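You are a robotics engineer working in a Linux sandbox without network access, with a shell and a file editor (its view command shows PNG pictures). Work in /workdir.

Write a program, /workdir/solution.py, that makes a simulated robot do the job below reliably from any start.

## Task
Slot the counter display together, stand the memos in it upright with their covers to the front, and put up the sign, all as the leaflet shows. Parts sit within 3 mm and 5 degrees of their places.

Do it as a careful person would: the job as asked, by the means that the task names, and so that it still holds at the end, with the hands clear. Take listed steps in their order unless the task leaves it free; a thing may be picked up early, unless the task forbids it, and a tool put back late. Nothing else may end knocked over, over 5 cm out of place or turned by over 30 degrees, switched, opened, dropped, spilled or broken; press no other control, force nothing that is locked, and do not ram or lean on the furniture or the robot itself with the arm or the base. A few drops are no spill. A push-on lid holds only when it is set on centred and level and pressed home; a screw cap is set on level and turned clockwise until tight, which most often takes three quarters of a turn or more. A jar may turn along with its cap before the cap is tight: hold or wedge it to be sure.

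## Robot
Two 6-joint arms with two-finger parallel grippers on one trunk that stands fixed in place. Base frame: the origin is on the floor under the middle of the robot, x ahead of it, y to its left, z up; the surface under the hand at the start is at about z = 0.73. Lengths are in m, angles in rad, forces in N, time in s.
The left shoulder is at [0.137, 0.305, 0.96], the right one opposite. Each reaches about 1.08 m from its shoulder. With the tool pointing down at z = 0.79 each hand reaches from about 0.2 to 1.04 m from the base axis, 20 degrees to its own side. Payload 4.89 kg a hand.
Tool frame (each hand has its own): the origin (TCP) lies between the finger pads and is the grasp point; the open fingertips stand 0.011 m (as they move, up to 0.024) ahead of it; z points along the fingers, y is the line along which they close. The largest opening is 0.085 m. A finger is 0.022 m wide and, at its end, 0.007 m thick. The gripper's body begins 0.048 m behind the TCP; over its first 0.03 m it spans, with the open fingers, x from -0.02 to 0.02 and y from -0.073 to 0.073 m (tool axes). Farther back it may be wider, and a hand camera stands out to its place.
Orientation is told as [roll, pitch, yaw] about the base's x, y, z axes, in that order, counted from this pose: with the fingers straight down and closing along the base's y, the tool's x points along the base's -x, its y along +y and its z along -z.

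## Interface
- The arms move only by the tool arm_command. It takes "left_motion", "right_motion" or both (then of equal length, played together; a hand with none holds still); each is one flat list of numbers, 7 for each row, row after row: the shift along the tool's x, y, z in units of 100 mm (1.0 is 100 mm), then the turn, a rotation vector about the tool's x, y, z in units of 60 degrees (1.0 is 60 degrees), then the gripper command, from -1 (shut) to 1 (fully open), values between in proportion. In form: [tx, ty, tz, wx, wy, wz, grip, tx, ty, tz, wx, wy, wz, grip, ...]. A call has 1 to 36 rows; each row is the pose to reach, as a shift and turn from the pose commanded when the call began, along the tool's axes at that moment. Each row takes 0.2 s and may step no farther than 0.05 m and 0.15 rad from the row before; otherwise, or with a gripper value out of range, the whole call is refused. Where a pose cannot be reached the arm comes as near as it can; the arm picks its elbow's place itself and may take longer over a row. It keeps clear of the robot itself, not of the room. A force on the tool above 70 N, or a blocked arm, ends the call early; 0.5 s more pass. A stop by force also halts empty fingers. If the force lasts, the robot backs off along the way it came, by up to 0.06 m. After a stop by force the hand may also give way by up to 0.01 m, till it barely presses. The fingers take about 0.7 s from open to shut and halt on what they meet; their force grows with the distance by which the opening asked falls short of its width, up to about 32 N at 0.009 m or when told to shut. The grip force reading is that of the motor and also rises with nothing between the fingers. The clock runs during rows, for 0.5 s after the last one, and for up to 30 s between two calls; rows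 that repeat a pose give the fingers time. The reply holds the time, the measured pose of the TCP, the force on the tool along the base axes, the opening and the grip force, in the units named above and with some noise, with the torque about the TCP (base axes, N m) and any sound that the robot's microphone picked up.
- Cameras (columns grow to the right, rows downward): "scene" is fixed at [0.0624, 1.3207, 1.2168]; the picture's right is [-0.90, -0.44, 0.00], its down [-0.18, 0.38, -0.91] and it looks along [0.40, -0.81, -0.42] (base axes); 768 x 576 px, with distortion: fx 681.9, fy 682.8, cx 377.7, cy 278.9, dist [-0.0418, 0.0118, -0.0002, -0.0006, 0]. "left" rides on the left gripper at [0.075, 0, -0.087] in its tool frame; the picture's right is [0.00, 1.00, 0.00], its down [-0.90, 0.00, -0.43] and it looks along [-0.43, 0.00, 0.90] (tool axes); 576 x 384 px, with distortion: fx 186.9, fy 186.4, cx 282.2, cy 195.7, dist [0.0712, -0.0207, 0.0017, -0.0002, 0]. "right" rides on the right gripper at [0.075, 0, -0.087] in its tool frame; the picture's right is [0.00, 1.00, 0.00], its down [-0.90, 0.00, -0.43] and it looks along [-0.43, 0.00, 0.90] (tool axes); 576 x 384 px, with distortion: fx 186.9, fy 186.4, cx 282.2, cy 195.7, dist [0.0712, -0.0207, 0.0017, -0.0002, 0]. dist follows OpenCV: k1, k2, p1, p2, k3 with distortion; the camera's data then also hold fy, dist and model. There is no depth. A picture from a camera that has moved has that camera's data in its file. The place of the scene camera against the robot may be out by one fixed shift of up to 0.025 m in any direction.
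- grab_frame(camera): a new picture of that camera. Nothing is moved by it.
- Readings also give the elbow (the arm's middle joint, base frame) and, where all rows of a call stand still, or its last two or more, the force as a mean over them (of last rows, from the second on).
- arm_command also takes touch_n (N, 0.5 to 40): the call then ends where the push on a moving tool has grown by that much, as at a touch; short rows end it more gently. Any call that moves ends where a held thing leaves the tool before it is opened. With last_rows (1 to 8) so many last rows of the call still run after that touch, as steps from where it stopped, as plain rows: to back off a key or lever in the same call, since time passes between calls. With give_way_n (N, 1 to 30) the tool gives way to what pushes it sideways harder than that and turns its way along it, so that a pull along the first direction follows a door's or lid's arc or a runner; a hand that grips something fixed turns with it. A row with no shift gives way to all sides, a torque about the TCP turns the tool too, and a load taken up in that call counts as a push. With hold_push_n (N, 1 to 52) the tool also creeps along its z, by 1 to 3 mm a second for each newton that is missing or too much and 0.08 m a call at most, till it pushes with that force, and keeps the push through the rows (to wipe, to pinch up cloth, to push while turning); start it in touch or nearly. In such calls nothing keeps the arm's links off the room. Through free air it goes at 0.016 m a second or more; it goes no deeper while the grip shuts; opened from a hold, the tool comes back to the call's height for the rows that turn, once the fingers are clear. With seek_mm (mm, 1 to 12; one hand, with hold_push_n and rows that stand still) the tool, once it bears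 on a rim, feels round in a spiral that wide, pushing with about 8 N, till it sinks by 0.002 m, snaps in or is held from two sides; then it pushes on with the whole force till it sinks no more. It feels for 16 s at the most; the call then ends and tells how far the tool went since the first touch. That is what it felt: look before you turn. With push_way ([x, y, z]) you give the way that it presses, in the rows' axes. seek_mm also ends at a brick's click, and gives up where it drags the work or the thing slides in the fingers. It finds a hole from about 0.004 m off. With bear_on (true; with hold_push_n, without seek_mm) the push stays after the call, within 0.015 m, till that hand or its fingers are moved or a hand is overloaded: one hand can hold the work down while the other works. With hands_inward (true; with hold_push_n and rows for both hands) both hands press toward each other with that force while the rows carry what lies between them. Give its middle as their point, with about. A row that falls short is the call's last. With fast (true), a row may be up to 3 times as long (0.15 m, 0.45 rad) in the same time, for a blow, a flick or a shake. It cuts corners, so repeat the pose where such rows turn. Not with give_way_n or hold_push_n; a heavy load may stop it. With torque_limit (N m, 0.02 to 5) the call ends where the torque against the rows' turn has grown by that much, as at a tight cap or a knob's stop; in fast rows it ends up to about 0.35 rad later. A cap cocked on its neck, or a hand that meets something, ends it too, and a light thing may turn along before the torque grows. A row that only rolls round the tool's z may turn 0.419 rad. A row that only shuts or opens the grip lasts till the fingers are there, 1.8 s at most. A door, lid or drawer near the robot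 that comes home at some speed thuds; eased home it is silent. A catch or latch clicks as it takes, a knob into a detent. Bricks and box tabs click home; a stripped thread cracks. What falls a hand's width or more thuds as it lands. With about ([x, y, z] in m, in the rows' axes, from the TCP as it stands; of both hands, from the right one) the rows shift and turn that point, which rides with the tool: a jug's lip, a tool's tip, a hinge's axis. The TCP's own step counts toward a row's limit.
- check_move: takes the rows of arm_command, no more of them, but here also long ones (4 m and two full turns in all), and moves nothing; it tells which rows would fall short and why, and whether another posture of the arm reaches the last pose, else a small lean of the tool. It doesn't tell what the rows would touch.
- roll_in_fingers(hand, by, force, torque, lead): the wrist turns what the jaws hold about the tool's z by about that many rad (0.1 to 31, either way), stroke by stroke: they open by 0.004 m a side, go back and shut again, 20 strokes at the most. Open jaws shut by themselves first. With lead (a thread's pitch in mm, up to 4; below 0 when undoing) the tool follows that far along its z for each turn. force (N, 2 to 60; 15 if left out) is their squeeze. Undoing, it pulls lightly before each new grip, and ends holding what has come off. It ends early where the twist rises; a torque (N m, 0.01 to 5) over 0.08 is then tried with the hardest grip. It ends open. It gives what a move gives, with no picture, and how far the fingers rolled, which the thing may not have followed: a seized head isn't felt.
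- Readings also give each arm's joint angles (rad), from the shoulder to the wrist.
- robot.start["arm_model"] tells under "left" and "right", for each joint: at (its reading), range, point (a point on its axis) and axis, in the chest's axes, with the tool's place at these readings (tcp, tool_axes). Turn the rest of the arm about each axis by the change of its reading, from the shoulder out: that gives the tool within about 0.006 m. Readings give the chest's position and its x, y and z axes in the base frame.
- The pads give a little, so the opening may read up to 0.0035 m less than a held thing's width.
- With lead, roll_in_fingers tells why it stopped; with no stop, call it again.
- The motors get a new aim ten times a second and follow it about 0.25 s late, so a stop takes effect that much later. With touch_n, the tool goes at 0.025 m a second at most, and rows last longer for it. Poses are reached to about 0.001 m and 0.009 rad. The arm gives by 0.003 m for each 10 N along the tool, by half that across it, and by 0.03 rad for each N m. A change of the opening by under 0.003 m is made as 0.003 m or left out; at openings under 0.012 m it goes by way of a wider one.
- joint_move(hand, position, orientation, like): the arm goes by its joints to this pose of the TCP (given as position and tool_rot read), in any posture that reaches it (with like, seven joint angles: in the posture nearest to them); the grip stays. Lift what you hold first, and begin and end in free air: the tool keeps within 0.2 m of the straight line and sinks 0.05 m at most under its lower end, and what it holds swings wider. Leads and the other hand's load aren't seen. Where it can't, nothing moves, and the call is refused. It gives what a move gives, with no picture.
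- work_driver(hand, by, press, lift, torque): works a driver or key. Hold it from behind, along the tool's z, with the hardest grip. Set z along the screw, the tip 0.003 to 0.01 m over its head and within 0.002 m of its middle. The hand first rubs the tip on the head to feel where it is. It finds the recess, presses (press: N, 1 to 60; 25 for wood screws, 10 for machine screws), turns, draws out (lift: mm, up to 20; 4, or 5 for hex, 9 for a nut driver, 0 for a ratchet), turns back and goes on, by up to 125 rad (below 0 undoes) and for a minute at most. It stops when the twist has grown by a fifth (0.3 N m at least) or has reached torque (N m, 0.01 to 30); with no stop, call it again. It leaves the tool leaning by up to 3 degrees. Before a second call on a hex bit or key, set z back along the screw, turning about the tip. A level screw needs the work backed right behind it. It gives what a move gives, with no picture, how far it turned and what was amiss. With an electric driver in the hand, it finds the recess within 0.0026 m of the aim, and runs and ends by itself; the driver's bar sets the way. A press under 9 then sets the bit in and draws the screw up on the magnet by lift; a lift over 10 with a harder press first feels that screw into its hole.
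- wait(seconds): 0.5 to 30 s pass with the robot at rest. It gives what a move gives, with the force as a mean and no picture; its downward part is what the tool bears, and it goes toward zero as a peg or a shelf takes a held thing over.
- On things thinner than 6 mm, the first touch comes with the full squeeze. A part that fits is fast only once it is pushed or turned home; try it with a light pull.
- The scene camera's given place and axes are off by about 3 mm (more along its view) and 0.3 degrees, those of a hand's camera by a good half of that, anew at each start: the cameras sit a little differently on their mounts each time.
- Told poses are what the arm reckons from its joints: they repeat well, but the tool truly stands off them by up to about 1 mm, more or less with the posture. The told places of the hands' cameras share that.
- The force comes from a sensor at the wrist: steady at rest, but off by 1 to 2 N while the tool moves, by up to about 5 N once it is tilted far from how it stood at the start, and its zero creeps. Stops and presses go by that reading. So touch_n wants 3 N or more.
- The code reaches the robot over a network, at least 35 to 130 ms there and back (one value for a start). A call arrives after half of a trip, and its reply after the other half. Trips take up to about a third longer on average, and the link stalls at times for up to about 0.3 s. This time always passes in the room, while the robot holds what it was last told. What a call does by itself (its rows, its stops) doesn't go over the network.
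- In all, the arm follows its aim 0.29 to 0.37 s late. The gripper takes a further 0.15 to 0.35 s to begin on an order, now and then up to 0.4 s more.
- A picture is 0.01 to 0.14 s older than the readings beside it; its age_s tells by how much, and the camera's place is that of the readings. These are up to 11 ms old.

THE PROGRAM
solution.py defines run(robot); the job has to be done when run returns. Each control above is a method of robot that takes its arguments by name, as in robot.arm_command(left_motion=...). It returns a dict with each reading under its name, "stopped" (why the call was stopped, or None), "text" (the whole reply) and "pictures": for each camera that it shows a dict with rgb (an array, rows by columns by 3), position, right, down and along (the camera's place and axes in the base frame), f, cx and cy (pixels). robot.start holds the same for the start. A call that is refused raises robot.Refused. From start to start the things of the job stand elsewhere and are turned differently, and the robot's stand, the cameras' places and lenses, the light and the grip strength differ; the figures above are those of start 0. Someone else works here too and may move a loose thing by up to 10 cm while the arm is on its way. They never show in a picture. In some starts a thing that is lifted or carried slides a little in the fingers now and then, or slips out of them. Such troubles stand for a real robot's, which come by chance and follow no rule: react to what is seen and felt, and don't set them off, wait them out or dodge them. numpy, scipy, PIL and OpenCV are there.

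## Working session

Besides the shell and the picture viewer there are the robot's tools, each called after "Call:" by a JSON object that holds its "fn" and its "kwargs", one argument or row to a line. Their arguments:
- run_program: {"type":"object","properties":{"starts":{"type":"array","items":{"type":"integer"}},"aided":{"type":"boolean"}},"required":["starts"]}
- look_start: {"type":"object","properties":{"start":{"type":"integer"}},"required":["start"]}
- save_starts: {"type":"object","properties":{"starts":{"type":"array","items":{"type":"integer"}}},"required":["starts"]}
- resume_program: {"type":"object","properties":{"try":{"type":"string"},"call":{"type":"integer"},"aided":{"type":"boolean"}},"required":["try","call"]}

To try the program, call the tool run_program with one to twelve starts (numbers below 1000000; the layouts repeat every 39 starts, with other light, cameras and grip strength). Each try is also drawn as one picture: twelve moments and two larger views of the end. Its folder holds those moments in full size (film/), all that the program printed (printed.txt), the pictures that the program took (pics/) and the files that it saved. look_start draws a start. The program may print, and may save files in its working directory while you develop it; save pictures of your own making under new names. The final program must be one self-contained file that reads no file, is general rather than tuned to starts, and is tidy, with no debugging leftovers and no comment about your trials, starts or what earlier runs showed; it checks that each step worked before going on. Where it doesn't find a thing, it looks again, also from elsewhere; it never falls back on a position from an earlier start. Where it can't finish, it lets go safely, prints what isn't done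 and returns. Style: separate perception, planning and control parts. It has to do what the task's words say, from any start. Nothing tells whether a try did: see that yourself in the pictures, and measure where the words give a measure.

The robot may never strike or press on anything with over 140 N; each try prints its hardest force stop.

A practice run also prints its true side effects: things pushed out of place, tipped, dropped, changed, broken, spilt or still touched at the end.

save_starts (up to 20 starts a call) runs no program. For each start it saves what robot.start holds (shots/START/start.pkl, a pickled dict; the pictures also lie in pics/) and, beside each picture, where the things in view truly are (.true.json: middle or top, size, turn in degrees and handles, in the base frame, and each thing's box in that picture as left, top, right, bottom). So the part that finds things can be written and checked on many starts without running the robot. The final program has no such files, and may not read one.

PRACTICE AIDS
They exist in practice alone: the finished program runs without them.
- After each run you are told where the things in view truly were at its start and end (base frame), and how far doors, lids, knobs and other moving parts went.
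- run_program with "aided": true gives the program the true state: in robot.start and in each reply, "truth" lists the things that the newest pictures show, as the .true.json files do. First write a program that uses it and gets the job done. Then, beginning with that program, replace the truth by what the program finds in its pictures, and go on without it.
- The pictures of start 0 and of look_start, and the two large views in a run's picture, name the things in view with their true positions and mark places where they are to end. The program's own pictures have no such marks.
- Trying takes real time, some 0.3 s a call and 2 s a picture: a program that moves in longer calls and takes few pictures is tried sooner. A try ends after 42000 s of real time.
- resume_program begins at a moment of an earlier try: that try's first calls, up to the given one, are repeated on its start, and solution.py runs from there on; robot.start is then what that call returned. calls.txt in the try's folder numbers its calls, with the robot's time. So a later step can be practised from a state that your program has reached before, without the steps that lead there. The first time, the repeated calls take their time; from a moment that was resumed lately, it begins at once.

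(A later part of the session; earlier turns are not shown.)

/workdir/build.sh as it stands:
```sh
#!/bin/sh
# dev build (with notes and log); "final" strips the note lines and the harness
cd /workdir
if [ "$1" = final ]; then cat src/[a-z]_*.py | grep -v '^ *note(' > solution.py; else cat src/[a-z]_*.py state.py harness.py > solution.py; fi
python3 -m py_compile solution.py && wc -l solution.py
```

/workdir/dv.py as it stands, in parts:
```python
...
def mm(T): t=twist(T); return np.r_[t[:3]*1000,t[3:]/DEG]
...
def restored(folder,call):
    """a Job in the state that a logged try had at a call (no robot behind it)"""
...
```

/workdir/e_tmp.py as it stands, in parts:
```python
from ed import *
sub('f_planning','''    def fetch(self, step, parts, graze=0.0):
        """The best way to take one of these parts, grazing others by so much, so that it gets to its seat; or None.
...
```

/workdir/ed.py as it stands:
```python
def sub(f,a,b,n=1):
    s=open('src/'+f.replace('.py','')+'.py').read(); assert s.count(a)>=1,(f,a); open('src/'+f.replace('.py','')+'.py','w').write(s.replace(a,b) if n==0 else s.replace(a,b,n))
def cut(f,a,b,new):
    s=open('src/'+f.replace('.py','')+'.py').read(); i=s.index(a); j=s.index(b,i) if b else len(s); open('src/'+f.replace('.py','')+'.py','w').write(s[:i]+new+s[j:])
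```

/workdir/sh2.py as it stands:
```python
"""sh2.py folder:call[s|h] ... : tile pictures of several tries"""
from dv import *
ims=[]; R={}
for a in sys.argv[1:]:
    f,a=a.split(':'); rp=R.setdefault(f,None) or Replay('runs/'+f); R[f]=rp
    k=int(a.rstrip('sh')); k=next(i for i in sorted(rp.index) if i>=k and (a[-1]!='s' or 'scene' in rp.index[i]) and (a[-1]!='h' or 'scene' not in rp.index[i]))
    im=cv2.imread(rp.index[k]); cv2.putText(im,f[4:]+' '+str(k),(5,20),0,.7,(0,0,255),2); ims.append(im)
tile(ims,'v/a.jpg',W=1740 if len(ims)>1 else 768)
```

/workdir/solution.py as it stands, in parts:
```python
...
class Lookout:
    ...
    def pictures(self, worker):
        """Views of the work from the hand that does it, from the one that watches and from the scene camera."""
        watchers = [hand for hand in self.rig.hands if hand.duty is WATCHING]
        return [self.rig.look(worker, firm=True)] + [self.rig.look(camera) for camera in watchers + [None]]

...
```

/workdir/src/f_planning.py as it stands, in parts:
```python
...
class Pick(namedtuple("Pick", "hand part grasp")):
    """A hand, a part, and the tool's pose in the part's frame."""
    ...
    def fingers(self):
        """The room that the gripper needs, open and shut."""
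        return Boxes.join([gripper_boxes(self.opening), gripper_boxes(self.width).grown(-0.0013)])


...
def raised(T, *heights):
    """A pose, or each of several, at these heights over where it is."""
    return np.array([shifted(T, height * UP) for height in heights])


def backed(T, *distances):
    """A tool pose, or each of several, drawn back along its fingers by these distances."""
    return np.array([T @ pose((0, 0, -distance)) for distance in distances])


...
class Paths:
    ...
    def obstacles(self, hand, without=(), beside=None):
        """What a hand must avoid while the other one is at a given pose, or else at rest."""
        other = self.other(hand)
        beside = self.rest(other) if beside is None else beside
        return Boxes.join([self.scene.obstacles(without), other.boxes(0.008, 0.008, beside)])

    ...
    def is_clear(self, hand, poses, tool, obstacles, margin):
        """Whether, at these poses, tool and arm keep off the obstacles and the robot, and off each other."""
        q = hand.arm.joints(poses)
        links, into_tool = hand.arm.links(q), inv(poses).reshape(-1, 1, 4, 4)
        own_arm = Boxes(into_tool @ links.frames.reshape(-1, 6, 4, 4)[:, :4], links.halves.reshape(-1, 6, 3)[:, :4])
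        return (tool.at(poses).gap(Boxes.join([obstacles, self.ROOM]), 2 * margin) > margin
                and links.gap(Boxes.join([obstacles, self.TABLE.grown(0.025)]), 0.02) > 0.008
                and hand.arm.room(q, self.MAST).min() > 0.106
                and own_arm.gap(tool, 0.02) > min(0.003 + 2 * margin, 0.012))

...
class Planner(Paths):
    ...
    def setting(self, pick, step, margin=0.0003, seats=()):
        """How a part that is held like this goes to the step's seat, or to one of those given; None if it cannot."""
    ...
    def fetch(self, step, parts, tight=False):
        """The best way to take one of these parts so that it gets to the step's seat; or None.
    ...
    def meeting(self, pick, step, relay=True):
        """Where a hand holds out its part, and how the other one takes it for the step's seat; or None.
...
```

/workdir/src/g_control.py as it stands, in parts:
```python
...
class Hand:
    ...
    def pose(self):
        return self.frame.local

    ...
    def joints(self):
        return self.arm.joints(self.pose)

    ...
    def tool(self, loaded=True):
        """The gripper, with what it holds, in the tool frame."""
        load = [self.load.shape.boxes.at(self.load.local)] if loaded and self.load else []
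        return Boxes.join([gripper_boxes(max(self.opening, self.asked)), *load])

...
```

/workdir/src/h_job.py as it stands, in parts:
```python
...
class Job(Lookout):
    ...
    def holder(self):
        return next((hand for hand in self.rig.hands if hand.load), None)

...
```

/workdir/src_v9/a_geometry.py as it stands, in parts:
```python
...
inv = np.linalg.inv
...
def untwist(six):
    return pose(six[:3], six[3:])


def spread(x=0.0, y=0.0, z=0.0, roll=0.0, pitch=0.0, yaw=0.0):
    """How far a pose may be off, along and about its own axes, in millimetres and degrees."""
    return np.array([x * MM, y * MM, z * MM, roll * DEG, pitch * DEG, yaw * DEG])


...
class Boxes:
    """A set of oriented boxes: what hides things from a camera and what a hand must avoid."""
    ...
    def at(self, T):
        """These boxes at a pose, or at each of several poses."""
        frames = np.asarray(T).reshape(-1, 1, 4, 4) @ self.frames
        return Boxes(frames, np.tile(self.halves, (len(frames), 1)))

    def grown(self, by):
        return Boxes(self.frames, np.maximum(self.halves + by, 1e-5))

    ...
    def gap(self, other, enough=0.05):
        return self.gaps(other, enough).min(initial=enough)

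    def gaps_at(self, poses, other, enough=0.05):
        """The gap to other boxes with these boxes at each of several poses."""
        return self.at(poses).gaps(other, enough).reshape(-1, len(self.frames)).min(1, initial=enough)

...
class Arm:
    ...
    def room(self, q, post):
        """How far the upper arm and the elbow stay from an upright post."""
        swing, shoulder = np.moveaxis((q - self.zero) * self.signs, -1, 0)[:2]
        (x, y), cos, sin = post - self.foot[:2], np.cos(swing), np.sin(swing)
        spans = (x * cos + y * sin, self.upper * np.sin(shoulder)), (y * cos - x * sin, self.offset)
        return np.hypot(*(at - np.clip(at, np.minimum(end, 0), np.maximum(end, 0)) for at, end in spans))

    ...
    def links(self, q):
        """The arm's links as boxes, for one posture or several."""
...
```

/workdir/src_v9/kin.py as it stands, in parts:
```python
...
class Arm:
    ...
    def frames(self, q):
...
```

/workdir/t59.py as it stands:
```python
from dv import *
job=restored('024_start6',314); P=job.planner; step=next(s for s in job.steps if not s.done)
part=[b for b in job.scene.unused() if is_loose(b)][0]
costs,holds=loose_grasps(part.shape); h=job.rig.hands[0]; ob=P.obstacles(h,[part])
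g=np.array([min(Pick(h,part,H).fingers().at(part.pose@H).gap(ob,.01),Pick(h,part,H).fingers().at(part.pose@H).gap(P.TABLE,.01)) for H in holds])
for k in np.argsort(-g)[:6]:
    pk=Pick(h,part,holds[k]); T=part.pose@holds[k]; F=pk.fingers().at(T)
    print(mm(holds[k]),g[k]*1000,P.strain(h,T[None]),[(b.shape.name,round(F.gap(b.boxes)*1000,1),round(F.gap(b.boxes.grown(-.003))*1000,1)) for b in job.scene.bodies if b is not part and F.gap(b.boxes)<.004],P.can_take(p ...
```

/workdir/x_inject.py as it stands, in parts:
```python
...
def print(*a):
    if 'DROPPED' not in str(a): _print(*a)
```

```bash
cd /workdir && export OMP_NUM_THREADS=1; cat >> t59.py <<'E'
k=np.argsort(-g)[0]
for h in job.rig.hands:
    pk=Pick(h,part,holds[k]); goal=part.pose@holds[k]; poses=np.array([*raised(goal, 0, 0.018, .036), *backed(goal, 0.02, 0.05)]); tool=pk.fingers(); ob=P.obstacles(h,[part]).grown(-.003)
    q = h.arm.joints(poses); links, into_tool = h.arm.links(q), inv(poses).reshape(-1, 1, 4, 4)
    own_arm = Boxes(into_tool @ links.frames.reshape(-1, 6, 4, 4)[:, :4], links.halves.reshape(-1, 6, 3)[:, :4])
    print(tool.gaps_at(poses,ob,.003),tool.at(poses).gap(P.ROOM,.003),links.gap(ob,.02),links.gap(P.TABLE.grown(.025),.02),h.arm.room(q,P.MAST).min(),own_arm.gap(tool,.02))
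E
python3 t59.py | tail -2
```

```text
[0. 0. 0. 0. 0.] 0.003 0.02 0.003140193031445526 0.29939290409120856 0.02
[0. 0. 0. 0. 0.] 0.003 0.015285104312304676 0.0010526836984209864 0.24017187944318627 0.02
```

```bash
cd /workdir && export OMP_NUM_THREADS=1; python3 - <<'E'
from ed import *
sub('f_planning','self.TABLE.grown(0.025)','self.TABLE.grown(0.01)')
E
python3 t57.py 6:314; cat > t60.py <<'E'
from dv import *
import time
for a in sys.argv[1:]:
    f,k=a.split(':'); job=restored('024_start'+f,int(k)); P=job.planner; step=next(s for s in job.steps if not s.done)
    print(a,step.name, job.holder(), step.part in job.lost)
E
cat t4.py | head -50; python3 t4.py 1 7 2>&1 | tail -12
```

```text
6:314 False fetch None 3.5188913345336914
6:314 True fetch ('left', True, array([  0.  , -17.08,  -3.08, -35.18, -35.18, -84.92])) 1.462235927581787
"""offline planner test on all layouts"""
from dv import *
import time
LEAF={**pickle.load(open('leaf0.pkl','rb')),**pickle.load(open('leaf1.pkl','rb'))}
def world(i):
    s=pickle.load(open(f'shots/{i}/start.pkl','rb')); rig=Rig(type('R',(),{'start':s})); S=Scene()
    for sh,T in truth_world(i).items():
        r=Body(sh,T); S.stands[sh]=r; S.bodies+=[r]+[Body(p,seat,r,RACK_PLAY[p]) for p,seat in RACK_SEATS.get(sh,[])]
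    for b,c in zip([b for b in S.group(S.stands[LONG_RACK])+S.group(S.stands[SHORT_RACK]) if b.shape is MEMO],'teal purple purple orange purple teal orange orange teal'.split()): b.colour=c
    L=Body(LEAFLET,LEAF[i]); B=S.stands[BASE].pose[:3,3]; d=carry(inv(L.pose),B)
    if L.boxes.gap(S.obstacles())<0 or d[1]>-.03 or abs(d[0])>.25:
        yaw=(-90 if B[1]>.3 else -135)*DEG; L.local=standing(*B,yaw)@pose((.08,0,0))
        while L.boxes.gap(S.obstacles())<0.012: L.local=L.local@pose((0,.005,0))
    S.stands[LEAFLET]=L; S.bodies.append(L); return S,rig
if __name__=='__main__':
  note=lambda *a: None
  import dv; dv.note=note
  for i in map(int,sys.argv[1:]):
    S,rig=world(i); P=Planner(S,rig.hands); out=[]; t=time.time(); base=S.stands[BASE]; steps=leaflet_steps()
    def put(h,T): h.aim=h.frame.local=T
    def move(h,T,rest=False):
        o=P.other(h)
        if not rest and o.duty is not RESTING and not o.load: move(o,P.rest(o),True)
        if P.route(h,T) is None:
            tool,ob=h.tool(),P.obstacles(h,[h.load],o.pose); out.append('NOROUTE(%s rest%d load%d up%d down%d %s %s)'%(h.side,rest,bool(h.load),len(P.ladder(h,h.aim,tool,ob)),len(P.ladder(h,T,tool,ob)),h.joints,h.arm.joints(T)))
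        put(h,T); h.duty=RESTING if rest else WORKING
    for h in rig.hands: put(h,P.rest(h))
    m=P.base_move(steps)
    if m: out.append('[%s%d %d %d %d]'%(m[0].hand.side[0],np.arccos(-m[0].grasp[2,2])/DEG,*mm(inv(base.pose)@m[1])[[0,1,5]])); base.local=m[1]
    for st in steps:
        parts=[b for b in S.unused() if b.shape is st.shape and b.colour==st.colour]
        p=P.fetch(st,parts)
        if not p: out.append('NOPLAN:'+st.name); parts[0].local=st.seat; parts[0].parent=base; continue
        h=p.hand; how=HANDLING[st.shape]; h.opening=h.asked=how.approach*MM
        G=p.part.pose@p.grasp; move(h,P.highest(h,G,.08)); put(h,G); p.part.hand_to(h.frame,None); h.load=p.part; h.opening=.006; h.asked=0
        put(h,shifted(G,.036*UP)); se=P.setting(p,st); tag=''
        def desc(p): x=carry(p.grasp,(0,0,.008))[0]*1000; tilt=np.arccos(-p.grasp[2,2])/DEG; return p.hand.side[0].upper()+('%.0f'%tilt if tilt>1 else '')+('@%d'%x if abs(x)>30 else '')
        if not se:
            T,q=P.meeting(p,st); move(h,T); tag=desc(p)+'>'; k=q.hand; k.opening=k.asked=how.approach*MM; move(k,backed(p.part.pose@q.grasp,.05)[0]); put(k,p.part.pose@q.grasp)
            p.part.hand_to(k.frame,None); k.load,h.load=p.part,None; k.opening=.006; k.asked=0; h.opening=h.asked=how.approach*MM; put(h,backed(T,.05)[0]); p=q; h=k; se=P.setting(p,st)
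        H=base.pose@se.seat@p.grasp
        seat=base.pose@se.seat; top=max(b.boxes.corners()[:,2].max() for b in S.group(base))
        move(h,P.highest(h,H,top+.025-seat[2,3])); o=P.other(h); o.asked=WIDEST
        poses=np.array([p.part.pose,*raised(seat,st.entry,0)]); r=P.watch_route(h,p.part,poses,poses@inv(p.part.local)); w='{-}'
        if r:
            put(o,o.arm.tool(r[-1])); o.duty=WATCHING; e=carry(inv(seat)@o.pose,CAMERA_PLACE)-p.part.shape.boxes.corners().mean(0)-st.entry*UP/2; w='{%d,%.1f}'%(norm(e)*100,abs(unit(e)[1]))
        put(h,H); p.part.hand_to(base,None); h.load=None; put(h,P.highest(h,H,.04)); h.opening=h.asked=how.release*MM
        if st.shape in (RAIL,NAME_RAIL):
            k,T=P.pressing(p.part,0,.01); w+='p%s%d'%(k.side[0]*(k is not h),(inv(seat)@T@(0,0,.024,1))[0]*1000); k.asked=0
            if k is h:
1 30s [r0 -32 21 0] L{27,0.8} L{27,0.9} L4{27,0.9} L8{27,0.9} L4+2{36,0.6}p9 L12+2{35,0.9}p9 L20{34,0.7}p0 L24+10{34,0.7}p0 R{27,0.9} R{27,0.9} R16{27,0.9} R{26,0.9} R{27,0.9} R16{27,0.9} R{27,0.9} R{28,0.9} R12{22,0.8} L4{25,0.8}
7 27s L24{27,0.9} L16{28,0.9} R{27,0.8} R{27,0.9} L20+4{35,0.7}p0 L32+4{-}p9 L48{-}p9 L44@-109>R+12{20,0.8}p0 R20{26,0.9} R{27,0.9} R{27,0.9} R20{26,0.9} R4{27,0.9} R{27,0.9} R20{27,0.9} R4{28,0.9} R{28,0.8} R{28,0.9}
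```

```bash
cd /workdir && export OMP_NUM_THREADS=1; cat > t60.py <<'E'
from dv import *
import time
for f,k,p in ((2,106,[350.22,490.07,752.72,-27,-2.24,8.53]),(10,110,[327.99,493.06,753.02,-20.08,-0.44,2.77]),(12,547,[628.31,-308.62,756.46,-7.12,26.32,-142.13]),(25,123,[740.18,157.47,754.,22.23,-7.76,-37.27]),(13,77,[738.23,241.87,757.8,-92.83,53.6,-39.79])):
    job=restored('024_start%d'%f,k); P=job.planner; step=next(s for s in job.steps if not s.done); part=step.part
    part.parent=None; part.local=part.seat=untwist(np.array(p)*spread(1,1,1,1,1,1)); job.scene.bodies.append(part)
    for tight in (False,True):
        t=time.time(); pk=P.fetch(step,[part],tight)
        if pk:
            T=part.pose@pk.grasp; m=None if P.setting(pk,step) else P.meeting(pk,step)
            print(f,tight,pk.hand.side,pk.by_edges,mm(pk.grasp).round(),'gap %.1f'%(1000*pk.fingers().at(T).gap(job.scene.obstacles([part]))),m and (mm(m[0]).round(),mm(m[1].grasp).round()),'%.0fs'%(time.time()-t)); break
    else: print(f,'none')
E
python3 t60.py
```

```text
2 False left True [   0.  -18.   52. -101.  101.   42.] gap 2.2 (array([ 744.,  212., 1085.,  -40.,  147.,  -69.]), array([  0.,   0., -12.,   0.,   0., 180.])) 19s
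10 False left False [ 10.   0. 120.   0. 180.   0.] gap 3.5 None 0s
12 False right False [  0.   0. 141.   0. 180.   0.] gap 1.9 None 0s
25 False left True [  0.   5.  28.  69. -69.  69.] gap 10.7 (array([ 756.,  -88., 1000.,   92.,  -71.,  113.]), array([ 10.,   0., 102.,   0., 180.,   0.])) 1s
13 False left True [  0.  -5.  28. -69.  69.  69.] gap 2.8 (array([ 742.,   95., 1068.,  -13.,  128.,  -63.]), array([  8.,   0., -14.,   0., -30.,   0.])) 20s
```

```bash
cd /workdir && python3 -c "
from collections import Counter
L=[118,124,127,132,156,157,158,159,160,163,164,167,168,196,198,199,202,206,207,210,212,215,219,225,229,235,241,246,249,250,251,254,255,263,266,268,270,278,282,287,291,292,295,299,301,306,308,310,311]
c=Counter(n%39 for n in L); print({k:c[k] for k in range(39)})"; ./build.sh; tail -5 solution.py | cut -c1-100; grep -c x_inject solution.py; grep -c _take_and_drop solution.py
```

```text
{0: 1, 1: 4, 2: 1, 3: 2, 4: 2, 5: 1, 6: 0, 7: 4, 8: 1, 9: 1, 10: 1, 11: 2, 12: 3, 13: 0, 14: 1, 15: 3, 16: 1, 17: 2, 18: 1, 19: 1, 20: 2, 21: 1, 22: 1, 23: 0, 24: 1, 25: 0, 26: 1, 27: 0, 28: 1, 29: 1, 30: 1, 31: 0, 32: 1, 33: 1, 34: 2, 35: 1, 36: 1, 37: 1, 38: 1}
2551 solution.py
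    except Exception: print(_tb.format_exc()[-300:]); note(_tb.format_exc())
    finally:
        note('real', _time.time() - t, 'cpu', _time.process_time())
        _pickle.dump(_ROBOT.log, open('log.pkl', 'wb')); _pickle.dump(_STATES, open('states.pkl', 'w
def mm(T): t = twist(T); return np.r_[t[:3] * 1000, t[3:] / DEG]
0
0
```

Call:
{"fn": "run_program", "kwargs": {
  "starts": [318,325,335,337,339,343,312,314,317,320,321,326]
}}

```text
start 318: the program ran to its end; ended at 1363 s after 832 calls; force stops 0; side effects: none; picture: runs/025_start318/film.png
truly, at the start (base frame, m): display base middle [0.856, 0.183, 0.766], turned -47.0 degrees; slotted upright middle [0.723, 0.174, 0.789], turned -127.0 degrees; slotted upright middle [0.699, 0.142, 0.789], turned -127.0 degrees; slotted upright middle [0.675, 0.11, 0.789], turned -127.0 degrees; slotted upright middle [0.651, 0.078, 0.789], turned -127.0 degrees; name rail middle [1.0, 0.234, 0.756], turned -38.0 degrees; slotted rail middle [1.022, 0.262, 0.756], turned -38.0 degrees; slotted rail middle [1.045, 0.29, 0.756], turned -38.0 degrees; slotted rail middle [1.067, 0.318, 0.756], turned -38.0 degrees; pocket memo middle [0.735, -0.107, 0.799], turned -99.0 degrees; pocket memo middle [0.41, -0.214, 0.799], turned -113.0 degrees; pocket memo middle [0.652, -0.095, 0.799], turned -99.0 degrees; pocket memo middle [0.487, -0.247, 0.799], turned -113.0 degrees; pocket memo middle [0.611, -0.089, 0.799], turned -99.0 degrees; pocket memo middle [0.777, -0.114, 0.799], turned -99.0 degrees; pocket memo middle [0.448, -0.23, 0.799], turned -113.0 degrees
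truly, at the end (base frame, m): display base middle [0.827, 0.151, 0.766], turned -73.0 degrees; slotted upright middle [0.787, 0.277, 0.787], turned -72.0 degrees; slotted upright middle [0.84, 0.109, 0.787], turned -73.0 degrees; slotted upright middle [0.867, 0.025, 0.787], turned -73.0 degrees; slotted upright middle [0.814, 0.193, 0.787], turned -73.0 degrees; name rail middle [0.8, 0.143, 0.762], turned -72.0 degrees; slotted rail middle [0.818, 0.148, 0.792], turned -73.0 degrees; slotted rail middle [0.837, 0.154, 0.822], turned -73.0 degrees; slotted rail middle [0.854, 0.159, 0.822], turned -73.0 degrees; pocket memo middle [0.782, 0.229, 0.805], turned -73.0 degrees; pocket memo middle [0.827, 0.15, 0.835], turned -73.0 degrees; pocket memo middle [0.836, 0.062, 0.805], turned -72.0 degrees; pocket memo middle [0.818, 0.24, 0.865], turned -73.0 degrees; pocket memo middle [0.81, 0.145, 0.805], turned -73.0 degrees; pocket memo middle [0.854, 0.067, 0.835], turned -73.0 degrees; pocket memo middle [0.8, 0.235, 0.835], turned -73.0 degrees
upright 1: the upright rack has been moved
The display is complete.

start 325: the program ran to its end; ended at 1538 s after 884 calls; force stops 0; side effects: none; picture: runs/025_start325/film.png
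truly, at the start (base frame, m): display base middle [0.87, 0.047, 0.766], turned -125.0 degrees; slotted upright middle [0.741, 0.233, 0.789], turned -154.0 degrees; slotted upright middle [0.705, 0.215, 0.789], turned -154.0 degrees; slotted upright middle [0.669, 0.198, 0.789], turned -154.0 degrees; slotted upright middle [0.633, 0.181, 0.789], turned -154.0 degrees; name rail middle [0.974, 0.272, 0.756], turned -54.0 degrees; slotted rail middle [1.003, 0.293, 0.756], turned -54.0 degrees; slotted rail middle [1.032, 0.315, 0.756], turned -54.0 degrees; slotted rail middle [1.061, 0.336, 0.756], turned -54.0 degrees; pocket memo middle [0.584, -0.048, 0.799], turned -152.0 degrees; pocket memo middle [0.427, -0.133, 0.799], turned -121.0 degrees; pocket memo middle [0.545, 0.026, 0.799], turned -152.0 degrees; pocket memo middle [0.499, -0.177, 0.799], turned -121.0 degrees; pocket memo middle [0.526, 0.063, 0.799], turned -152.0 degrees; pocket memo middle [0.604, -0.086, 0.799], turned -152.0 degrees; pocket memo middle [0.463, -0.155, 0.799], turned -121.0 degrees
truly, at the end (base frame, m): display base middle [0.829, 0.061, 0.766], turned -125.0 degrees; slotted upright middle [0.904, 0.17, 0.787], turned -125.0 degrees; slotted upright middle [0.854, 0.097, 0.787], turned -125.0 degrees; slotted upright middle [0.804, 0.025, 0.787], turned -125.0 degrees; slotted upright middle [0.755, -0.048, 0.787], turned -125.0 degrees; name rail middle [0.806, 0.077, 0.762], turned -124.0 degrees; slotted rail middle [0.822, 0.066, 0.792], turned 56.0 degrees; slotted rail middle [0.837, 0.055, 0.822], turned 55.0 degrees; slotted rail middle [0.853, 0.045, 0.822], turned 56.0 degrees; pocket memo middle [0.865, 0.144, 0.805], turned -124.0 degrees; pocket memo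 middle [0.83, 0.062, 0.835], turned -124.0 degrees; pocket memo middle [0.779, -0.012, 0.835], turned -124.0 degrees; pocket memo middle [0.895, 0.122, 0.865], turned -125.0 degrees; pocket memo middle [0.813, 0.071, 0.805], turned -124.0 degrees; pocket memo middle [0.766, 0.0, 0.805], turned -124.0 degrees; pocket memo middle [0.878, 0.134, 0.835], turned -124.0 degrees
upright 2: the upright has left the fingers
upright 3: the upright has left the fingers
sign: the rail rack was hard to see
The display is complete.

start 335: the program ran to its end; ended at 1469 s after 841 calls; force stops 0; side effects: none; picture: runs/025_start335/film.png
truly, at the start (base frame, m): display base middle [0.626, 0.455, 0.766], turned 91.0 degrees; slotted upright middle [0.512, 0.536, 0.789], turned -106.0 degrees; slotted upright middle [0.501, 0.497, 0.789], turned -106.0 degrees; slotted upright middle [0.49, 0.459, 0.789], turned -106.0 degrees; slotted upright middle [0.479, 0.42, 0.789], turned -106.0 degrees; name rail middle [0.721, 0.751, 0.756], turned 10.0 degrees; slotted rail middle [0.715, 0.786, 0.756], turned 10.0 degrees; slotted rail middle [0.709, 0.822, 0.756], turned 10.0 degrees; slotted rail middle [0.703, 0.857, 0.756], turned 10.0 degrees; pocket memo middle [0.632, 0.223, 0.799], turned -94.0 degrees; pocket memo middle [0.514, 0.125, 0.799], turned -90.0 degrees; pocket memo middle [0.549, 0.229, 0.799], turned -94.0 degrees; pocket memo middle [0.598, 0.124, 0.799], turned -90.0 degrees; pocket memo middle [0.507, 0.232, 0.799], turned -94.0 degrees; pocket memo middle [0.674, 0.22, 0.799], turned -94.0 degrees; pocket memo middle [0.556, 0.124, 0.799], turned -90.0 degrees
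truly, at the end (base frame, m): display base middle [0.626, 0.455, 0.766], turned 91.0 degrees; slotted upright middle [0.628, 0.323, 0.787], turned 91.0 degrees; slotted upright middle [0.625, 0.499, 0.787], turned 90.0 degrees; slotted upright middle [0.624, 0.587, 0.787], turned 91.0 degrees; slotted upright middle [0.626, 0.411, 0.787], turned 91.0 degrees; name rail middle [0.654, 0.455, 0.762], turned 91.0 degrees; slotted rail middle [0.616, 0.455, 0.822], turned 91.0 degrees; slotted rail middle [0.597, 0.455, 0.822], turned -89.0 degrees; slotted rail middle [0.635, 0.455, 0.792], turned 91.0 degrees; pocket memo middle [0.646, 0.367, 0.805], turned 91.0 degrees; pocket memo middle [0.625, 0.455, 0.835], turned 91.0 degrees; pocket memo middle [0.624, 0.543, 0.835], turned 91.0 degrees; pocket memo middle [0.608, 0.366, 0.865], turned 91.0 degrees; pocket memo middle [0.642, 0.544, 0.805], turned 91.0 degrees; pocket memo middle [0.627, 0.367, 0.835], turned 91.0 degrees; pocket memo middle [0.607, 0.456, 0.865], turned 91.0 degrees
sign: there is no free way for the arm
sign: there is no free way for the arm
sign: there is no free way for the arm
sign: there is no free way for the arm
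The display is complete.

start 337: the program ran to its end; ended at 1407 s after 798 calls; force stops 0; side effects: none; picture: runs/025_start337/film.png
truly, at the start (base frame, m): display base middle [0.853, -0.065, 0.766], turned -113.0 degrees; slotted upright middle [0.769, 0.192, 0.789], turned -130.0 degrees; slotted upright middle [0.743, 0.161, 0.789], turned -130.0 degrees; slotted upright middle [0.717, 0.131, 0.789], turned -130.0 degrees; slotted upright middle [0.691, 0.1, 0.789], turned -130.0 degrees; name rail middle [1.03, 0.194, 0.756], turned -37.0 degrees; slotted rail middle [1.051, 0.223, 0.756], turned -37.0 degrees; slotted rail middle [1.073, 0.251, 0.756], turned -37.0 degrees; slotted rail middle [1.095, 0.28, 0.756], turned -37.0 degrees; pocket memo middle [0.634, -0.192, 0.799], turned -143.0 degrees; pocket memo middle [0.416, -0.181, 0.799], turned -129.0 degrees; pocket memo middle [0.583, -0.125, 0.799], turned -143.0 degrees; pocket memo middle [0.481, -0.235, 0.799], turned -129.0 degrees; pocket memo middle [0.558, -0.091, 0.799], turned -143.0 degrees; pocket memo middle [0.659, -0.226, 0.799], turned -143.0 degrees; pocket memo middle [0.449, -0.208, 0.799], turned -129.0 degrees
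truly, at the end (base frame, m): display base middle [0.812, -0.059, 0.766], turned -91.0 degrees; slotted upright middle [0.814, 0.073, 0.787], turned -91.0 degrees; slotted upright middle [0.813, -0.015, 0.787], turned -90.0 degrees; slotted upright middle [0.811, -0.191, 0.787], turned -91.0 degrees; slotted upright middle [0.812, -0.103, 0.787], turned -91.0 degrees; name rail middle [0.784, -0.059, 0.762], turned -91.0 degrees; slotted rail middle [0.803, -0.059, 0.792], turned -91.0 degrees; slotted rail middle [0.822, -0.06, 0.822], turned -90.0 degrees; slotted rail middle [0.841, -0.06, 0.822], turned -91.0 degrees; pocket memo middle [0.794, 0.029, 0.805], turned -90.0 degrees; pocket memo middle [0.813, -0.059, 0.835], turned -91.0 degrees; pocket memo middle [0.812, -0.147, 0.835], turned -91.0 degrees; pocket memo middle [0.833, 0.029, 0.865], turned -91.0 degrees; pocket memo middle [0.794, -0.06, 0.805], turned -91.0 degrees; pocket memo middle [0.792, -0.148, 0.805], turned -90.0 degrees; pocket memo middle [0.813, 0.029, 0.835], turned -91.0 degrees
purple memo of row 3: the rail rack was hard to see
The display is complete.

start 339: the program ran to its end; ended at 1507 s after 899 calls; force stops 0; side effects: none; picture: runs/025_start339/film.png
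truly, at the start (base frame, m): display base middle [0.548, 0.42, 0.766], turned -115.0 degrees; slotted upright middle [0.366, 0.445, 0.789], turned -88.0 degrees; slotted upright middle [0.367, 0.405, 0.789], turned -88.0 degrees; slotted upright middle [0.369, 0.366, 0.789], turned -88.0 degrees; slotted upright middle [0.37, 0.326, 0.789], turned -88.0 degrees; name rail middle [0.5, 0.67, 0.756], turned -18.0 degrees; slotted rail middle [0.511, 0.704, 0.756], turned -18.0 degrees; slotted rail middle [0.522, 0.738, 0.756], turned -18.0 degrees; slotted rail middle [0.533, 0.773, 0.756], turned -18.0 degrees; pocket memo middle [0.496, 0.165, 0.799], turned -89.0 degrees; pocket memo middle [0.482, 0.054, 0.799], turned -95.0 degrees; pocket memo middle [0.412, 0.164, 0.799], turned -89.0 degrees; pocket memo middle [0.566, 0.046, 0.799], turned -95.0 degrees; pocket memo middle [0.37, 0.163, 0.799], turned -89.0 degrees; pocket memo middle [0.538, 0.165, 0.799], turned -89.0 degrees; pocket memo middle [0.524, 0.05, 0.799], turned -95.0 degrees
truly, at the end (base frame, m): display base middle [0.548, 0.421, 0.766], turned -115.0 degrees; slotted upright middle [0.605, 0.54, 0.787], turned -115.0 degrees; slotted upright middle [0.491, 0.301, 0.787], turned -115.0 degrees; slotted upright middle [0.529, 0.381, 0.787], turned -115.0 degrees; slotted upright middle [0.567, 0.46, 0.787], turned -115.0 degrees; name rail middle [0.522, 0.433, 0.762], turned -116.0 degrees; slotted rail middle [0.556, 0.416, 0.822], turned -115.0 degrees; slotted rail middle [0.574, 0.408, 0.822], turned -116.0 degrees; slotted rail middle [0.539, 0.424, 0.792], turned -115.0 degrees; pocket memo middle [0.57, 0.508, 0.805], turned -115.0 degrees; pocket memo middle [0.548, 0.42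, 0.835], turned -116.0 degrees; pocket memo middle [0.509, 0.342, 0.835], turned -116.0 degrees; pocket memo middle [0.603, 0.492, 0.865], turned -116.0 degrees; pocket memo middle [0.53, 0.429, 0.805], turned -116.0 degrees; pocket memo middle [0.493, 0.349, 0.805], turned -115.0 degrees; pocket memo middle [0.587, 0.499, 0.835], turned -116.0 degrees
upright 4: the upright has left the fingers
rail 3: the part cannot be brought to its seat as it is held
orange memo of row 1: the short memo rack was hard to see
orange memo of row 1: the long memo rack was hard to see
The display is complete.

start 343: the program ran to its end; ended at 1318 s after 794 calls; force stops 0; side effects: none; picture: runs/025_start343/film.png
truly, at the start (base frame, m): display base middle [0.468, 0.597, 0.766], turned -116.0 degrees; slotted upright middle [0.293, 0.671, 0.789], turned -93.0 degrees; slotted upright middle [0.291, 0.631, 0.789], turned -93.0 degrees; slotted upright middle [0.289, 0.591, 0.789], turned -93.0 degrees; slotted upright middle [0.287, 0.551, 0.789], turned -93.0 degrees; name rail middle [0.524, 0.845, 0.756], turned 1.0 degrees; slotted rail middle [0.523, 0.881, 0.756], turned 1.0 degrees; slotted rail middle [0.523, 0.917, 0.756], turned 1.0 degrees; slotted rail middle [0.523, 0.953, 0.756], turned 1.0 degrees; pocket memo middle [0.382, 0.351, 0.799], turned -87.0 degrees; pocket memo middle [0.372, 0.18, 0.799], turned -101.0 degrees; pocket memo middle [0.298, 0.347, 0.799], turned -87.0 degrees; pocket memo middle [0.455, 0.165, 0.799], turned -101.0 degrees; pocket memo middle [0.256, 0.344, 0.799], turned -87.0 degrees; pocket memo middle [0.424, 0.353, 0.799], turned -87.0 degrees; pocket memo middle [0.414, 0.172, 0.799], turned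 -101.0 degrees
truly, at the end (base frame, m): display base middle [0.468, 0.597, 0.766], turned -116.0 degrees; slotted upright middle [0.525, 0.715, 0.787], turned -116.0 degrees; slotted upright middle [0.487, 0.636, 0.787], turned -116.0 degrees; slotted upright middle [0.411, 0.477, 0.787], turned -116.0 degrees; slotted upright middle [0.449, 0.557, 0.787], turned -116.0 degrees; name rail middle [0.442, 0.609, 0.762], turned -116.0 degrees; slotted rail middle [0.477, 0.592, 0.822], turned -116.0 degrees; slotted rail middle [0.494, 0.584, 0.822], turned -116.0 degrees; slotted rail middle [0.46, 0.601, 0.792], turned -116.0 degrees; pocket memo middle [0.49, 0.683, 0.805], turned -116.0 degrees; pocket memo middle [0.453, 0.603, 0.805], turned -116.0 degrees; pocket memo middle [0.448, 0.509, 0.865], turned -116.0 degrees; pocket memo middle [0.523, 0.668, 0.865], turned -115.0 degrees; pocket memo middle [0.486, 0.588, 0.865], turned -116.0 degrees; pocket memo middle [0.413, 0.525, 0.805], turned -116.0 degrees; pocket memo middle [0.508, 0.676, 0.835], turned -116.0 degrees
The display is complete.

start 312: the program ran to its end; ended at 1487 s after 840 calls; force stops 0; side effects: none; picture: runs/025_start312/film.png
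truly, at the start (base frame, m): display base middle [0.534, 0.547, 0.766], turned 69.0 degrees; slotted upright middle [0.337, 0.634, 0.789], turned -92.0 degrees; slotted upright middle [0.336, 0.595, 0.789], turned -92.0 degrees; slotted upright middle [0.334, 0.555, 0.789], turned -92.0 degrees; slotted upright middle [0.332, 0.515, 0.789], turned -92.0 degrees; name rail middle [0.496, 0.813, 0.756], turned -18.0 degrees; slotted rail middle [0.507, 0.847, 0.756], turned -18.0 degrees; slotted rail middle [0.518, 0.881, 0.756], turned -18.0 degrees; slotted rail middle [0.529, 0.916, 0.756], turned -18.0 degrees; pocket memo middle [0.476, 0.274, 0.799], turned -99.0 degrees; pocket memo middle [0.352, 0.132, 0.799], turned -72.0 degrees; pocket memo middle [0.393, 0.287, 0.799], turned -99.0 degrees; pocket memo middle [0.432, 0.157, 0.799], turned -72.0 degrees; pocket memo middle [0.352, 0.293, 0.799], turned -99.0 degrees; pocket memo middle [0.518, 0.267, 0.799], turned -99.0 degrees; pocket memo middle [0.392, 0.144, 0.799], turned -72.0 degrees
truly, at the end (base frame, m): display base middle [0.534, 0.547, 0.766], turned 69.0 degrees; slotted upright middle [0.488, 0.424, 0.787], turned 70.0 degrees; slotted upright middle [0.518, 0.506, 0.787], turned 69.0 degrees; slotted upright middle [0.58, 0.671, 0.787], turned 69.0 degrees; slotted upright middle [0.549, 0.588, 0.787], turned 69.0 degrees; name rail middle [0.561, 0.537, 0.762], turned 69.0 degrees; slotted rail middle [0.525, 0.551, 0.822], turned 69.0 degrees; slotted rail middle [0.508, 0.557, 0.822], turned -111.0 degrees; slotted rail middle [0.543, 0.544, 0.792], turned 70.0 degrees; pocket memo middle [0.516, 0.554, 0.865], turned 69.0 degrees; pocket memo middle [0.565, 0.63, 0.835],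 turned 70.0 degrees; pocket memo middle [0.584, 0.624, 0.805], turned 69.0 degrees; pocket memo middle [0.485, 0.472, 0.865], turned 69.0 degrees; pocket memo middle [0.534, 0.546, 0.835], turned 69.0 degrees; pocket memo middle [0.546, 0.636, 0.865], turned 70.0 degrees; flag sign middle [0.598, 0.716, 0.805], turned 69.0 degrees
rail 3: the part cannot be brought to its seat as it is held
rail 3: the part cannot be brought to its seat as it is held
The display is complete.

start 314: the program ran to its end; ended at 1290 s after 841 calls; force stops 0; side effects: none; picture: runs/025_start314/film.png
truly, at the start (base frame, m): display base middle [0.488, 0.553, 0.766], turned -78.0 degrees; slotted upright middle [0.331, 0.611, 0.789], turned -81.0 degrees; slotted upright middle [0.337, 0.571, 0.789], turned -81.0 degrees; slotted upright middle [0.343, 0.532, 0.789], turned -81.0 degrees; slotted upright middle [0.349, 0.492, 0.789], turned -81.0 degrees; name rail middle [0.513, 0.817, 0.756], turned 24.0 degrees; slotted rail middle [0.498, 0.85, 0.756], turned 24.0 degrees; slotted rail middle [0.483, 0.883, 0.756], turned 24.0 degrees; slotted rail middle [0.468, 0.916, 0.756], turned 24.0 degrees; pocket memo middle [0.56, 0.312, 0.799], turned -96.0 degrees; pocket memo middle [0.452, 0.075, 0.799], turned -63.0 degrees; pocket memo middle [0.476, 0.321, 0.799], turned -96.0 degrees; pocket memo middle [0.527, 0.113, 0.799], turned -63.0 degrees; pocket memo middle [0.434, 0.326, 0.799], turned -96.0 degrees; pocket memo middle [0.601, 0.308, 0.799], turned -96.0 degrees; pocket memo middle [0.49, 0.094, 0.799], turned -63.0 degrees
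truly, at the end (base frame, m): display base middle [0.489, 0.553, 0.766], turned -78.0 degrees; slotted upright middle [0.461, 0.682, 0.787], turned -78.0 degrees; slotted upright middle [0.498, 0.51, 0.787], turned -78.0 degrees; slotted upright middle [0.516, 0.424, 0.787], turned -78.0 degrees; slotted upright middle [0.479, 0.596, 0.787], turned -78.0 degrees; name rail middle [0.461, 0.547, 0.762], turned -78.0 degrees; slotted rail middle [0.498, 0.554, 0.822], turned -78.0 degrees; slotted rail middle [0.517, 0.558, 0.822], turned -78.0 degrees; slotted rail middle [0.479, 0.551, 0.792], turned -78.0 degrees; pocket memo middle [0.452, 0.635, 0.805], turned -78.0 degrees; pocket memo middle [0.489, 0.553, 0.835], turned -78.0 degrees; pocket memo middle [0.507, 0.467, 0.835], turned -78.0 degrees; pocket memo middle [0.489, 0.644, 0.865], turned -77.0 degrees; pocket memo middle [0.471, 0.548, 0.805], turned -77.0 degrees; pocket memo middle [0.489, 0.464, 0.805], turned -78.0 degrees; pocket memo middle [0.469, 0.639, 0.835], turned -77.0 degrees
The display is complete.

start 317: the program ran to its end; ended at 1423 s after 817 calls; force stops 0; side effects: none; picture: runs/025_start317/film.png
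truly, at the start (base frame, m): display base middle [0.764, 0.044, 0.766], turned 53.0 degrees; slotted upright middle [0.699, 0.243, 0.789], turned -133.0 degrees; slotted upright middle [0.672, 0.214, 0.789], turned -133.0 degrees; slotted upright middle [0.645, 0.184, 0.789], turned -133.0 degrees; slotted upright middle [0.618, 0.155, 0.789], turned -133.0 degrees; name rail middle [0.935, 0.285, 0.756], turned -59.0 degrees; slotted rail middle [0.966, 0.303, 0.756], turned -59.0 degrees; slotted rail middle [0.997, 0.322, 0.756], turned -59.0 degrees; slotted rail middle [1.028, 0.34, 0.756], turned -59.0 degrees; pocket memo middle [0.521, -0.077, 0.799], turned -139.0 degrees; pocket memo middle [0.438, -0.161, 0.799], turned -133.0 degrees; pocket memo middle [0.466, -0.014, 0.799], turned -139.0 degrees; pocket memo middle [0.5, -0.219, 0.799], turned -133.0 degrees; pocket memo middle [0.438, 0.018, 0.799], turned -139.0 degrees; pocket memo middle [0.549, -0.108, 0.799], turned -139.0 degrees; pocket memo middle [0.469, -0.19, 0.799], turned -133.0 degrees
truly, at the end (base frame, m): display base middle [0.764, 0.044, 0.766], turned 53.0 degrees; slotted upright middle [0.685, -0.062, 0.787], turned 53.0 degrees; slotted upright middle [0.791, 0.079, 0.787], turned 53.0 degrees; slotted upright middle [0.843, 0.15, 0.787], turned 53.0 degrees; slotted upright middle [0.738, 0.009, 0.787], turned 53.0 degrees; name rail middle [0.787, 0.027, 0.762], turned 53.0 degrees; slotted rail middle [0.772, 0.038, 0.792], turned 53.0 degrees; slotted rail middle [0.756, 0.05, 0.822], turned 53.0 degrees; slotted rail middle [0.741, 0.062, 0.822], turned 53.0 degrees; pocket memo middle [0.728, -0.039, 0.805], turned 54.0 degrees; pocket memo middle [0.749, 0.055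, 0.865], turned 54.0 degrees; pocket memo middle [0.817, 0.115, 0.835], turned 54.0 degrees; pocket memo middle [0.712, -0.027, 0.835], turned 54.0 degrees; pocket memo middle [0.78, 0.033, 0.805], turned 54.0 degrees; pocket memo middle [0.832, 0.103, 0.805], turned 54.0 degrees; pocket memo middle [0.696, -0.016, 0.865], turned 54.0 degrees
name rail: the rail rack was hard to see
The display is complete.

start 320: the program ran to its end; ended at 1370 s after 821 calls; force stops 0; side effects: none; picture: runs/025_start320/film.png
truly, at the start (base frame, m): display base middle [0.637, 0.43, 0.766], turned -91.0 degrees; slotted upright middle [0.465, 0.511, 0.789], turned -81.0 degrees; slotted upright middle [0.472, 0.471, 0.789], turned -81.0 degrees; slotted upright middle [0.478, 0.432, 0.789], turned -81.0 degrees; slotted upright middle [0.485, 0.392, 0.789], turned -81.0 degrees; name rail middle [0.532, 0.676, 0.756], turned 8.0 degrees; slotted rail middle [0.527, 0.712, 0.756], turned 8.0 degrees; slotted rail middle [0.522, 0.748, 0.756], turned 8.0 degrees; slotted rail middle [0.518, 0.783, 0.756], turned 8.0 degrees; pocket memo middle [0.6, 0.203, 0.799], turned -94.0 degrees; pocket memo middle [0.517, 0.047, 0.799], turned -75.0 degrees; pocket memo middle [0.516, 0.209, 0.799], turned -94.0 degrees; pocket memo middle [0.599, 0.068, 0.799], turned -75.0 degrees; pocket memo middle [0.474, 0.211, 0.799], turned -94.0 degrees; pocket memo middle [0.642, 0.201, 0.799], turned -94.0 degrees; pocket memo middle [0.558, 0.058, 0.799], turned -75.0 degrees
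truly, at the end (base frame, m): display base middle [0.637, 0.43, 0.766], turned -91.0 degrees; slotted upright middle [0.639, 0.562, 0.787], turned -91.0 degrees; slotted upright middle [0.636, 0.386, 0.787], turned -91.0 degrees; slotted upright middle [0.635, 0.298, 0.787], turned -91.0 degrees; slotted upright middle [0.637, 0.474, 0.787], turned -91.0 degrees; name rail middle [0.608, 0.431, 0.762], turned -91.0 degrees; slotted rail middle [0.646, 0.43, 0.822], turned -91.0 degrees; slotted rail middle [0.665, 0.429, 0.822], turned -91.0 degrees; slotted rail middle [0.627, 0.43, 0.792], turned -91.0 degrees; pocket memo middle [0.619, 0.518, 0.805], turned -90.0 degrees; pocket memo middle [0.655, 0.429, 0.865], turned -90.0 degrees; pocket memo middle [0.635, 0.341, 0.835], turned -90.0 degrees; pocket memo middle [0.638, 0.519, 0.835], turned -90.0 degrees; pocket memo middle [0.616, 0.43, 0.805], turned -91.0 degrees; pocket memo middle [0.616, 0.343, 0.805], turned -90.0 degrees; pocket memo middle [0.657, 0.518, 0.865], turned -91.0 degrees
teal memo of row 1: there is no free way for the arm
purple memo of row 3: there is no free way for the arm
purple memo of row 3: there is no free way for the arm
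purple memo of row 3: there is no free way for the arm
purple memo of row 3: there is no free way for the arm
purple memo of row 3: there is no free way for the arm
purple memo of row 3: there is no free way for the arm
The display is complete.

start 321: the program ran to its end; ended at 1342 s after 821 calls; force stops 0; side effects: none; picture: runs/025_start321/film.png
truly, at the start (base frame, m): display base middle [0.786, -0.138, 0.766], turned -147.0 degrees; slotted upright middle [0.769, 0.092, 0.789], turned -138.0 degrees; slotted upright middle [0.739, 0.065, 0.789], turned -138.0 degrees; slotted upright middle [0.71, 0.038, 0.789], turned -138.0 degrees; slotted upright middle [0.68, 0.011, 0.789], turned -138.0 degrees; name rail middle [0.955, 0.05, 0.756], turned -42.0 degrees; slotted rail middle [0.979, 0.077, 0.756], turned -42.0 degrees; slotted rail middle [1.004, 0.104, 0.756], turned -42.0 degrees; slotted rail middle [1.028, 0.13, 0.756], turned -42.0 degrees; pocket memo middle [0.558, -0.259, 0.799], turned -137.0 degrees; pocket memo middle [0.358, -0.281, 0.799], turned -113.0 degrees; pocket memo middle [0.501, -0.197, 0.799], turned -137.0 degrees; pocket memo middle [0.435, -0.314, 0.799], turned -113.0 degrees; pocket memo middle [0.473, -0.166, 0.799], turned -137.0 degrees; pocket memo middle [0.587, -0.29, 0.799], turned -137.0 degrees; pocket memo middle [0.396, -0.297, 0.799], turned -113.0 degrees
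truly, at the end (base frame, m): display base middle [0.747, -0.118, 0.766], turned -146.0 degrees; slotted upright middle [0.857, -0.044, 0.787], turned -146.0 degrees; slotted upright middle [0.711, -0.143, 0.787], turned -146.0 degrees; slotted upright middle [0.638, -0.192, 0.787], turned -146.0 degrees; slotted upright middle [0.784, -0.093, 0.787], turned -146.0 degrees; name rail middle [0.731, -0.094, 0.762], turned -146.0 degrees; slotted rail middle [0.742, -0.11, 0.792], turned 34.0 degrees; slotted rail middle [0.764, -0.142, 0.822], turned 34.0 degrees; slotted rail middle [0.753, -0.126, 0.822], turned 34.0 degrees; pocket memo middle [0.809, -0.054, 0.805], turned -146.0 degrees; pocket memo middle [0.747, -0.119, 0.835], turned -146.0 degrees; pocket memo middle [0.675, -0.168, 0.835], turned -146.0 degrees; pocket memo middle [0.831, -0.085, 0.865], turned -146.0 degrees; pocket memo middle [0.737, -0.103, 0.805], turned -146.0 degrees; pocket memo middle [0.663, -0.152, 0.805], turned -146.0 degrees; pocket memo middle [0.821, -0.07, 0.835], turned -146.0 degrees
The display is complete.

start 326: the program ran to its end; ended at 1286 s after 787 calls; force stops 0; side effects: none; picture: runs/025_start326/film.png
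truly, at the start (base frame, m): display base middle [0.805, -0.106, 0.766], turned -143.0 degrees; slotted upright middle [0.705, 0.038, 0.789], turned -153.0 degrees; slotted upright middle [0.67, 0.02, 0.789], turned -153.0 degrees; slotted upright middle [0.634, 0.001, 0.789], turned -153.0 degrees; slotted upright middle [0.598, -0.017, 0.789], turned -153.0 degrees; name rail middle [0.937, 0.086, 0.756], turned -56.0 degrees; slotted rail middle [0.967, 0.106, 0.756], turned -56.0 degrees; slotted rail middle [0.997, 0.126, 0.756], turned -56.0 degrees; slotted rail middle [1.027, 0.146, 0.756], turned -56.0 degrees; pocket memo middle [0.61, -0.25, 0.799], turned -121.0 degrees; pocket memo middle [0.426, -0.29, 0.799], turned -137.0 degrees; pocket memo middle [0.537, -0.208, 0.799], turned -121.0 degrees; pocket memo middle [0.484, -0.351, 0.799], turned -137.0 degrees; pocket memo middle [0.501, -0.186, 0.799], turned -121.0 degrees; pocket memo middle [0.646, -0.272, 0.799], turned -121.0 degrees; pocket memo middle [0.455, -0.321, 0.799], turned -137.0 degrees
truly, at the end (base frame, m): display base middle [0.806, -0.106, 0.766], turned -143.0 degrees; slotted upright middle [0.912, -0.027, 0.787], turned -143.0 degrees; slotted upright middle [0.77, -0.132, 0.787], turned -144.0 degrees; slotted upright middle [0.7, -0.184, 0.787], turned -144.0 degrees; slotted upright middle [0.841, -0.079, 0.787], turned -143.0 degrees; name rail middle [0.789, -0.083, 0.762], turned -143.0 degrees; slotted rail middle [0.8, -0.098, 0.792], turned 37.0 degrees; slotted rail middle [0.812, -0.113, 0.822], turned 37.0 degrees; slotted rail middle [0.823, -0.128, 0.822], turned 37.0 degrees; pocket memo middle [0.865, -0.04, 0.805], turned -143.0 degrees; pocket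 memo middle [0.806, -0.106, 0.835], turned -143.0 degrees; pocket memo middle [0.736, -0.158, 0.835], turned -143.0 degrees; pocket memo middle [0.887, -0.069, 0.865], turned -143.0 degrees; pocket memo middle [0.794, -0.091, 0.805], turned -143.0 degrees; pocket memo middle [0.724, -0.142, 0.805], turned -143.0 degrees; pocket memo middle [0.875, -0.054, 0.835], turned -143.0 degrees
The display is complete.
```

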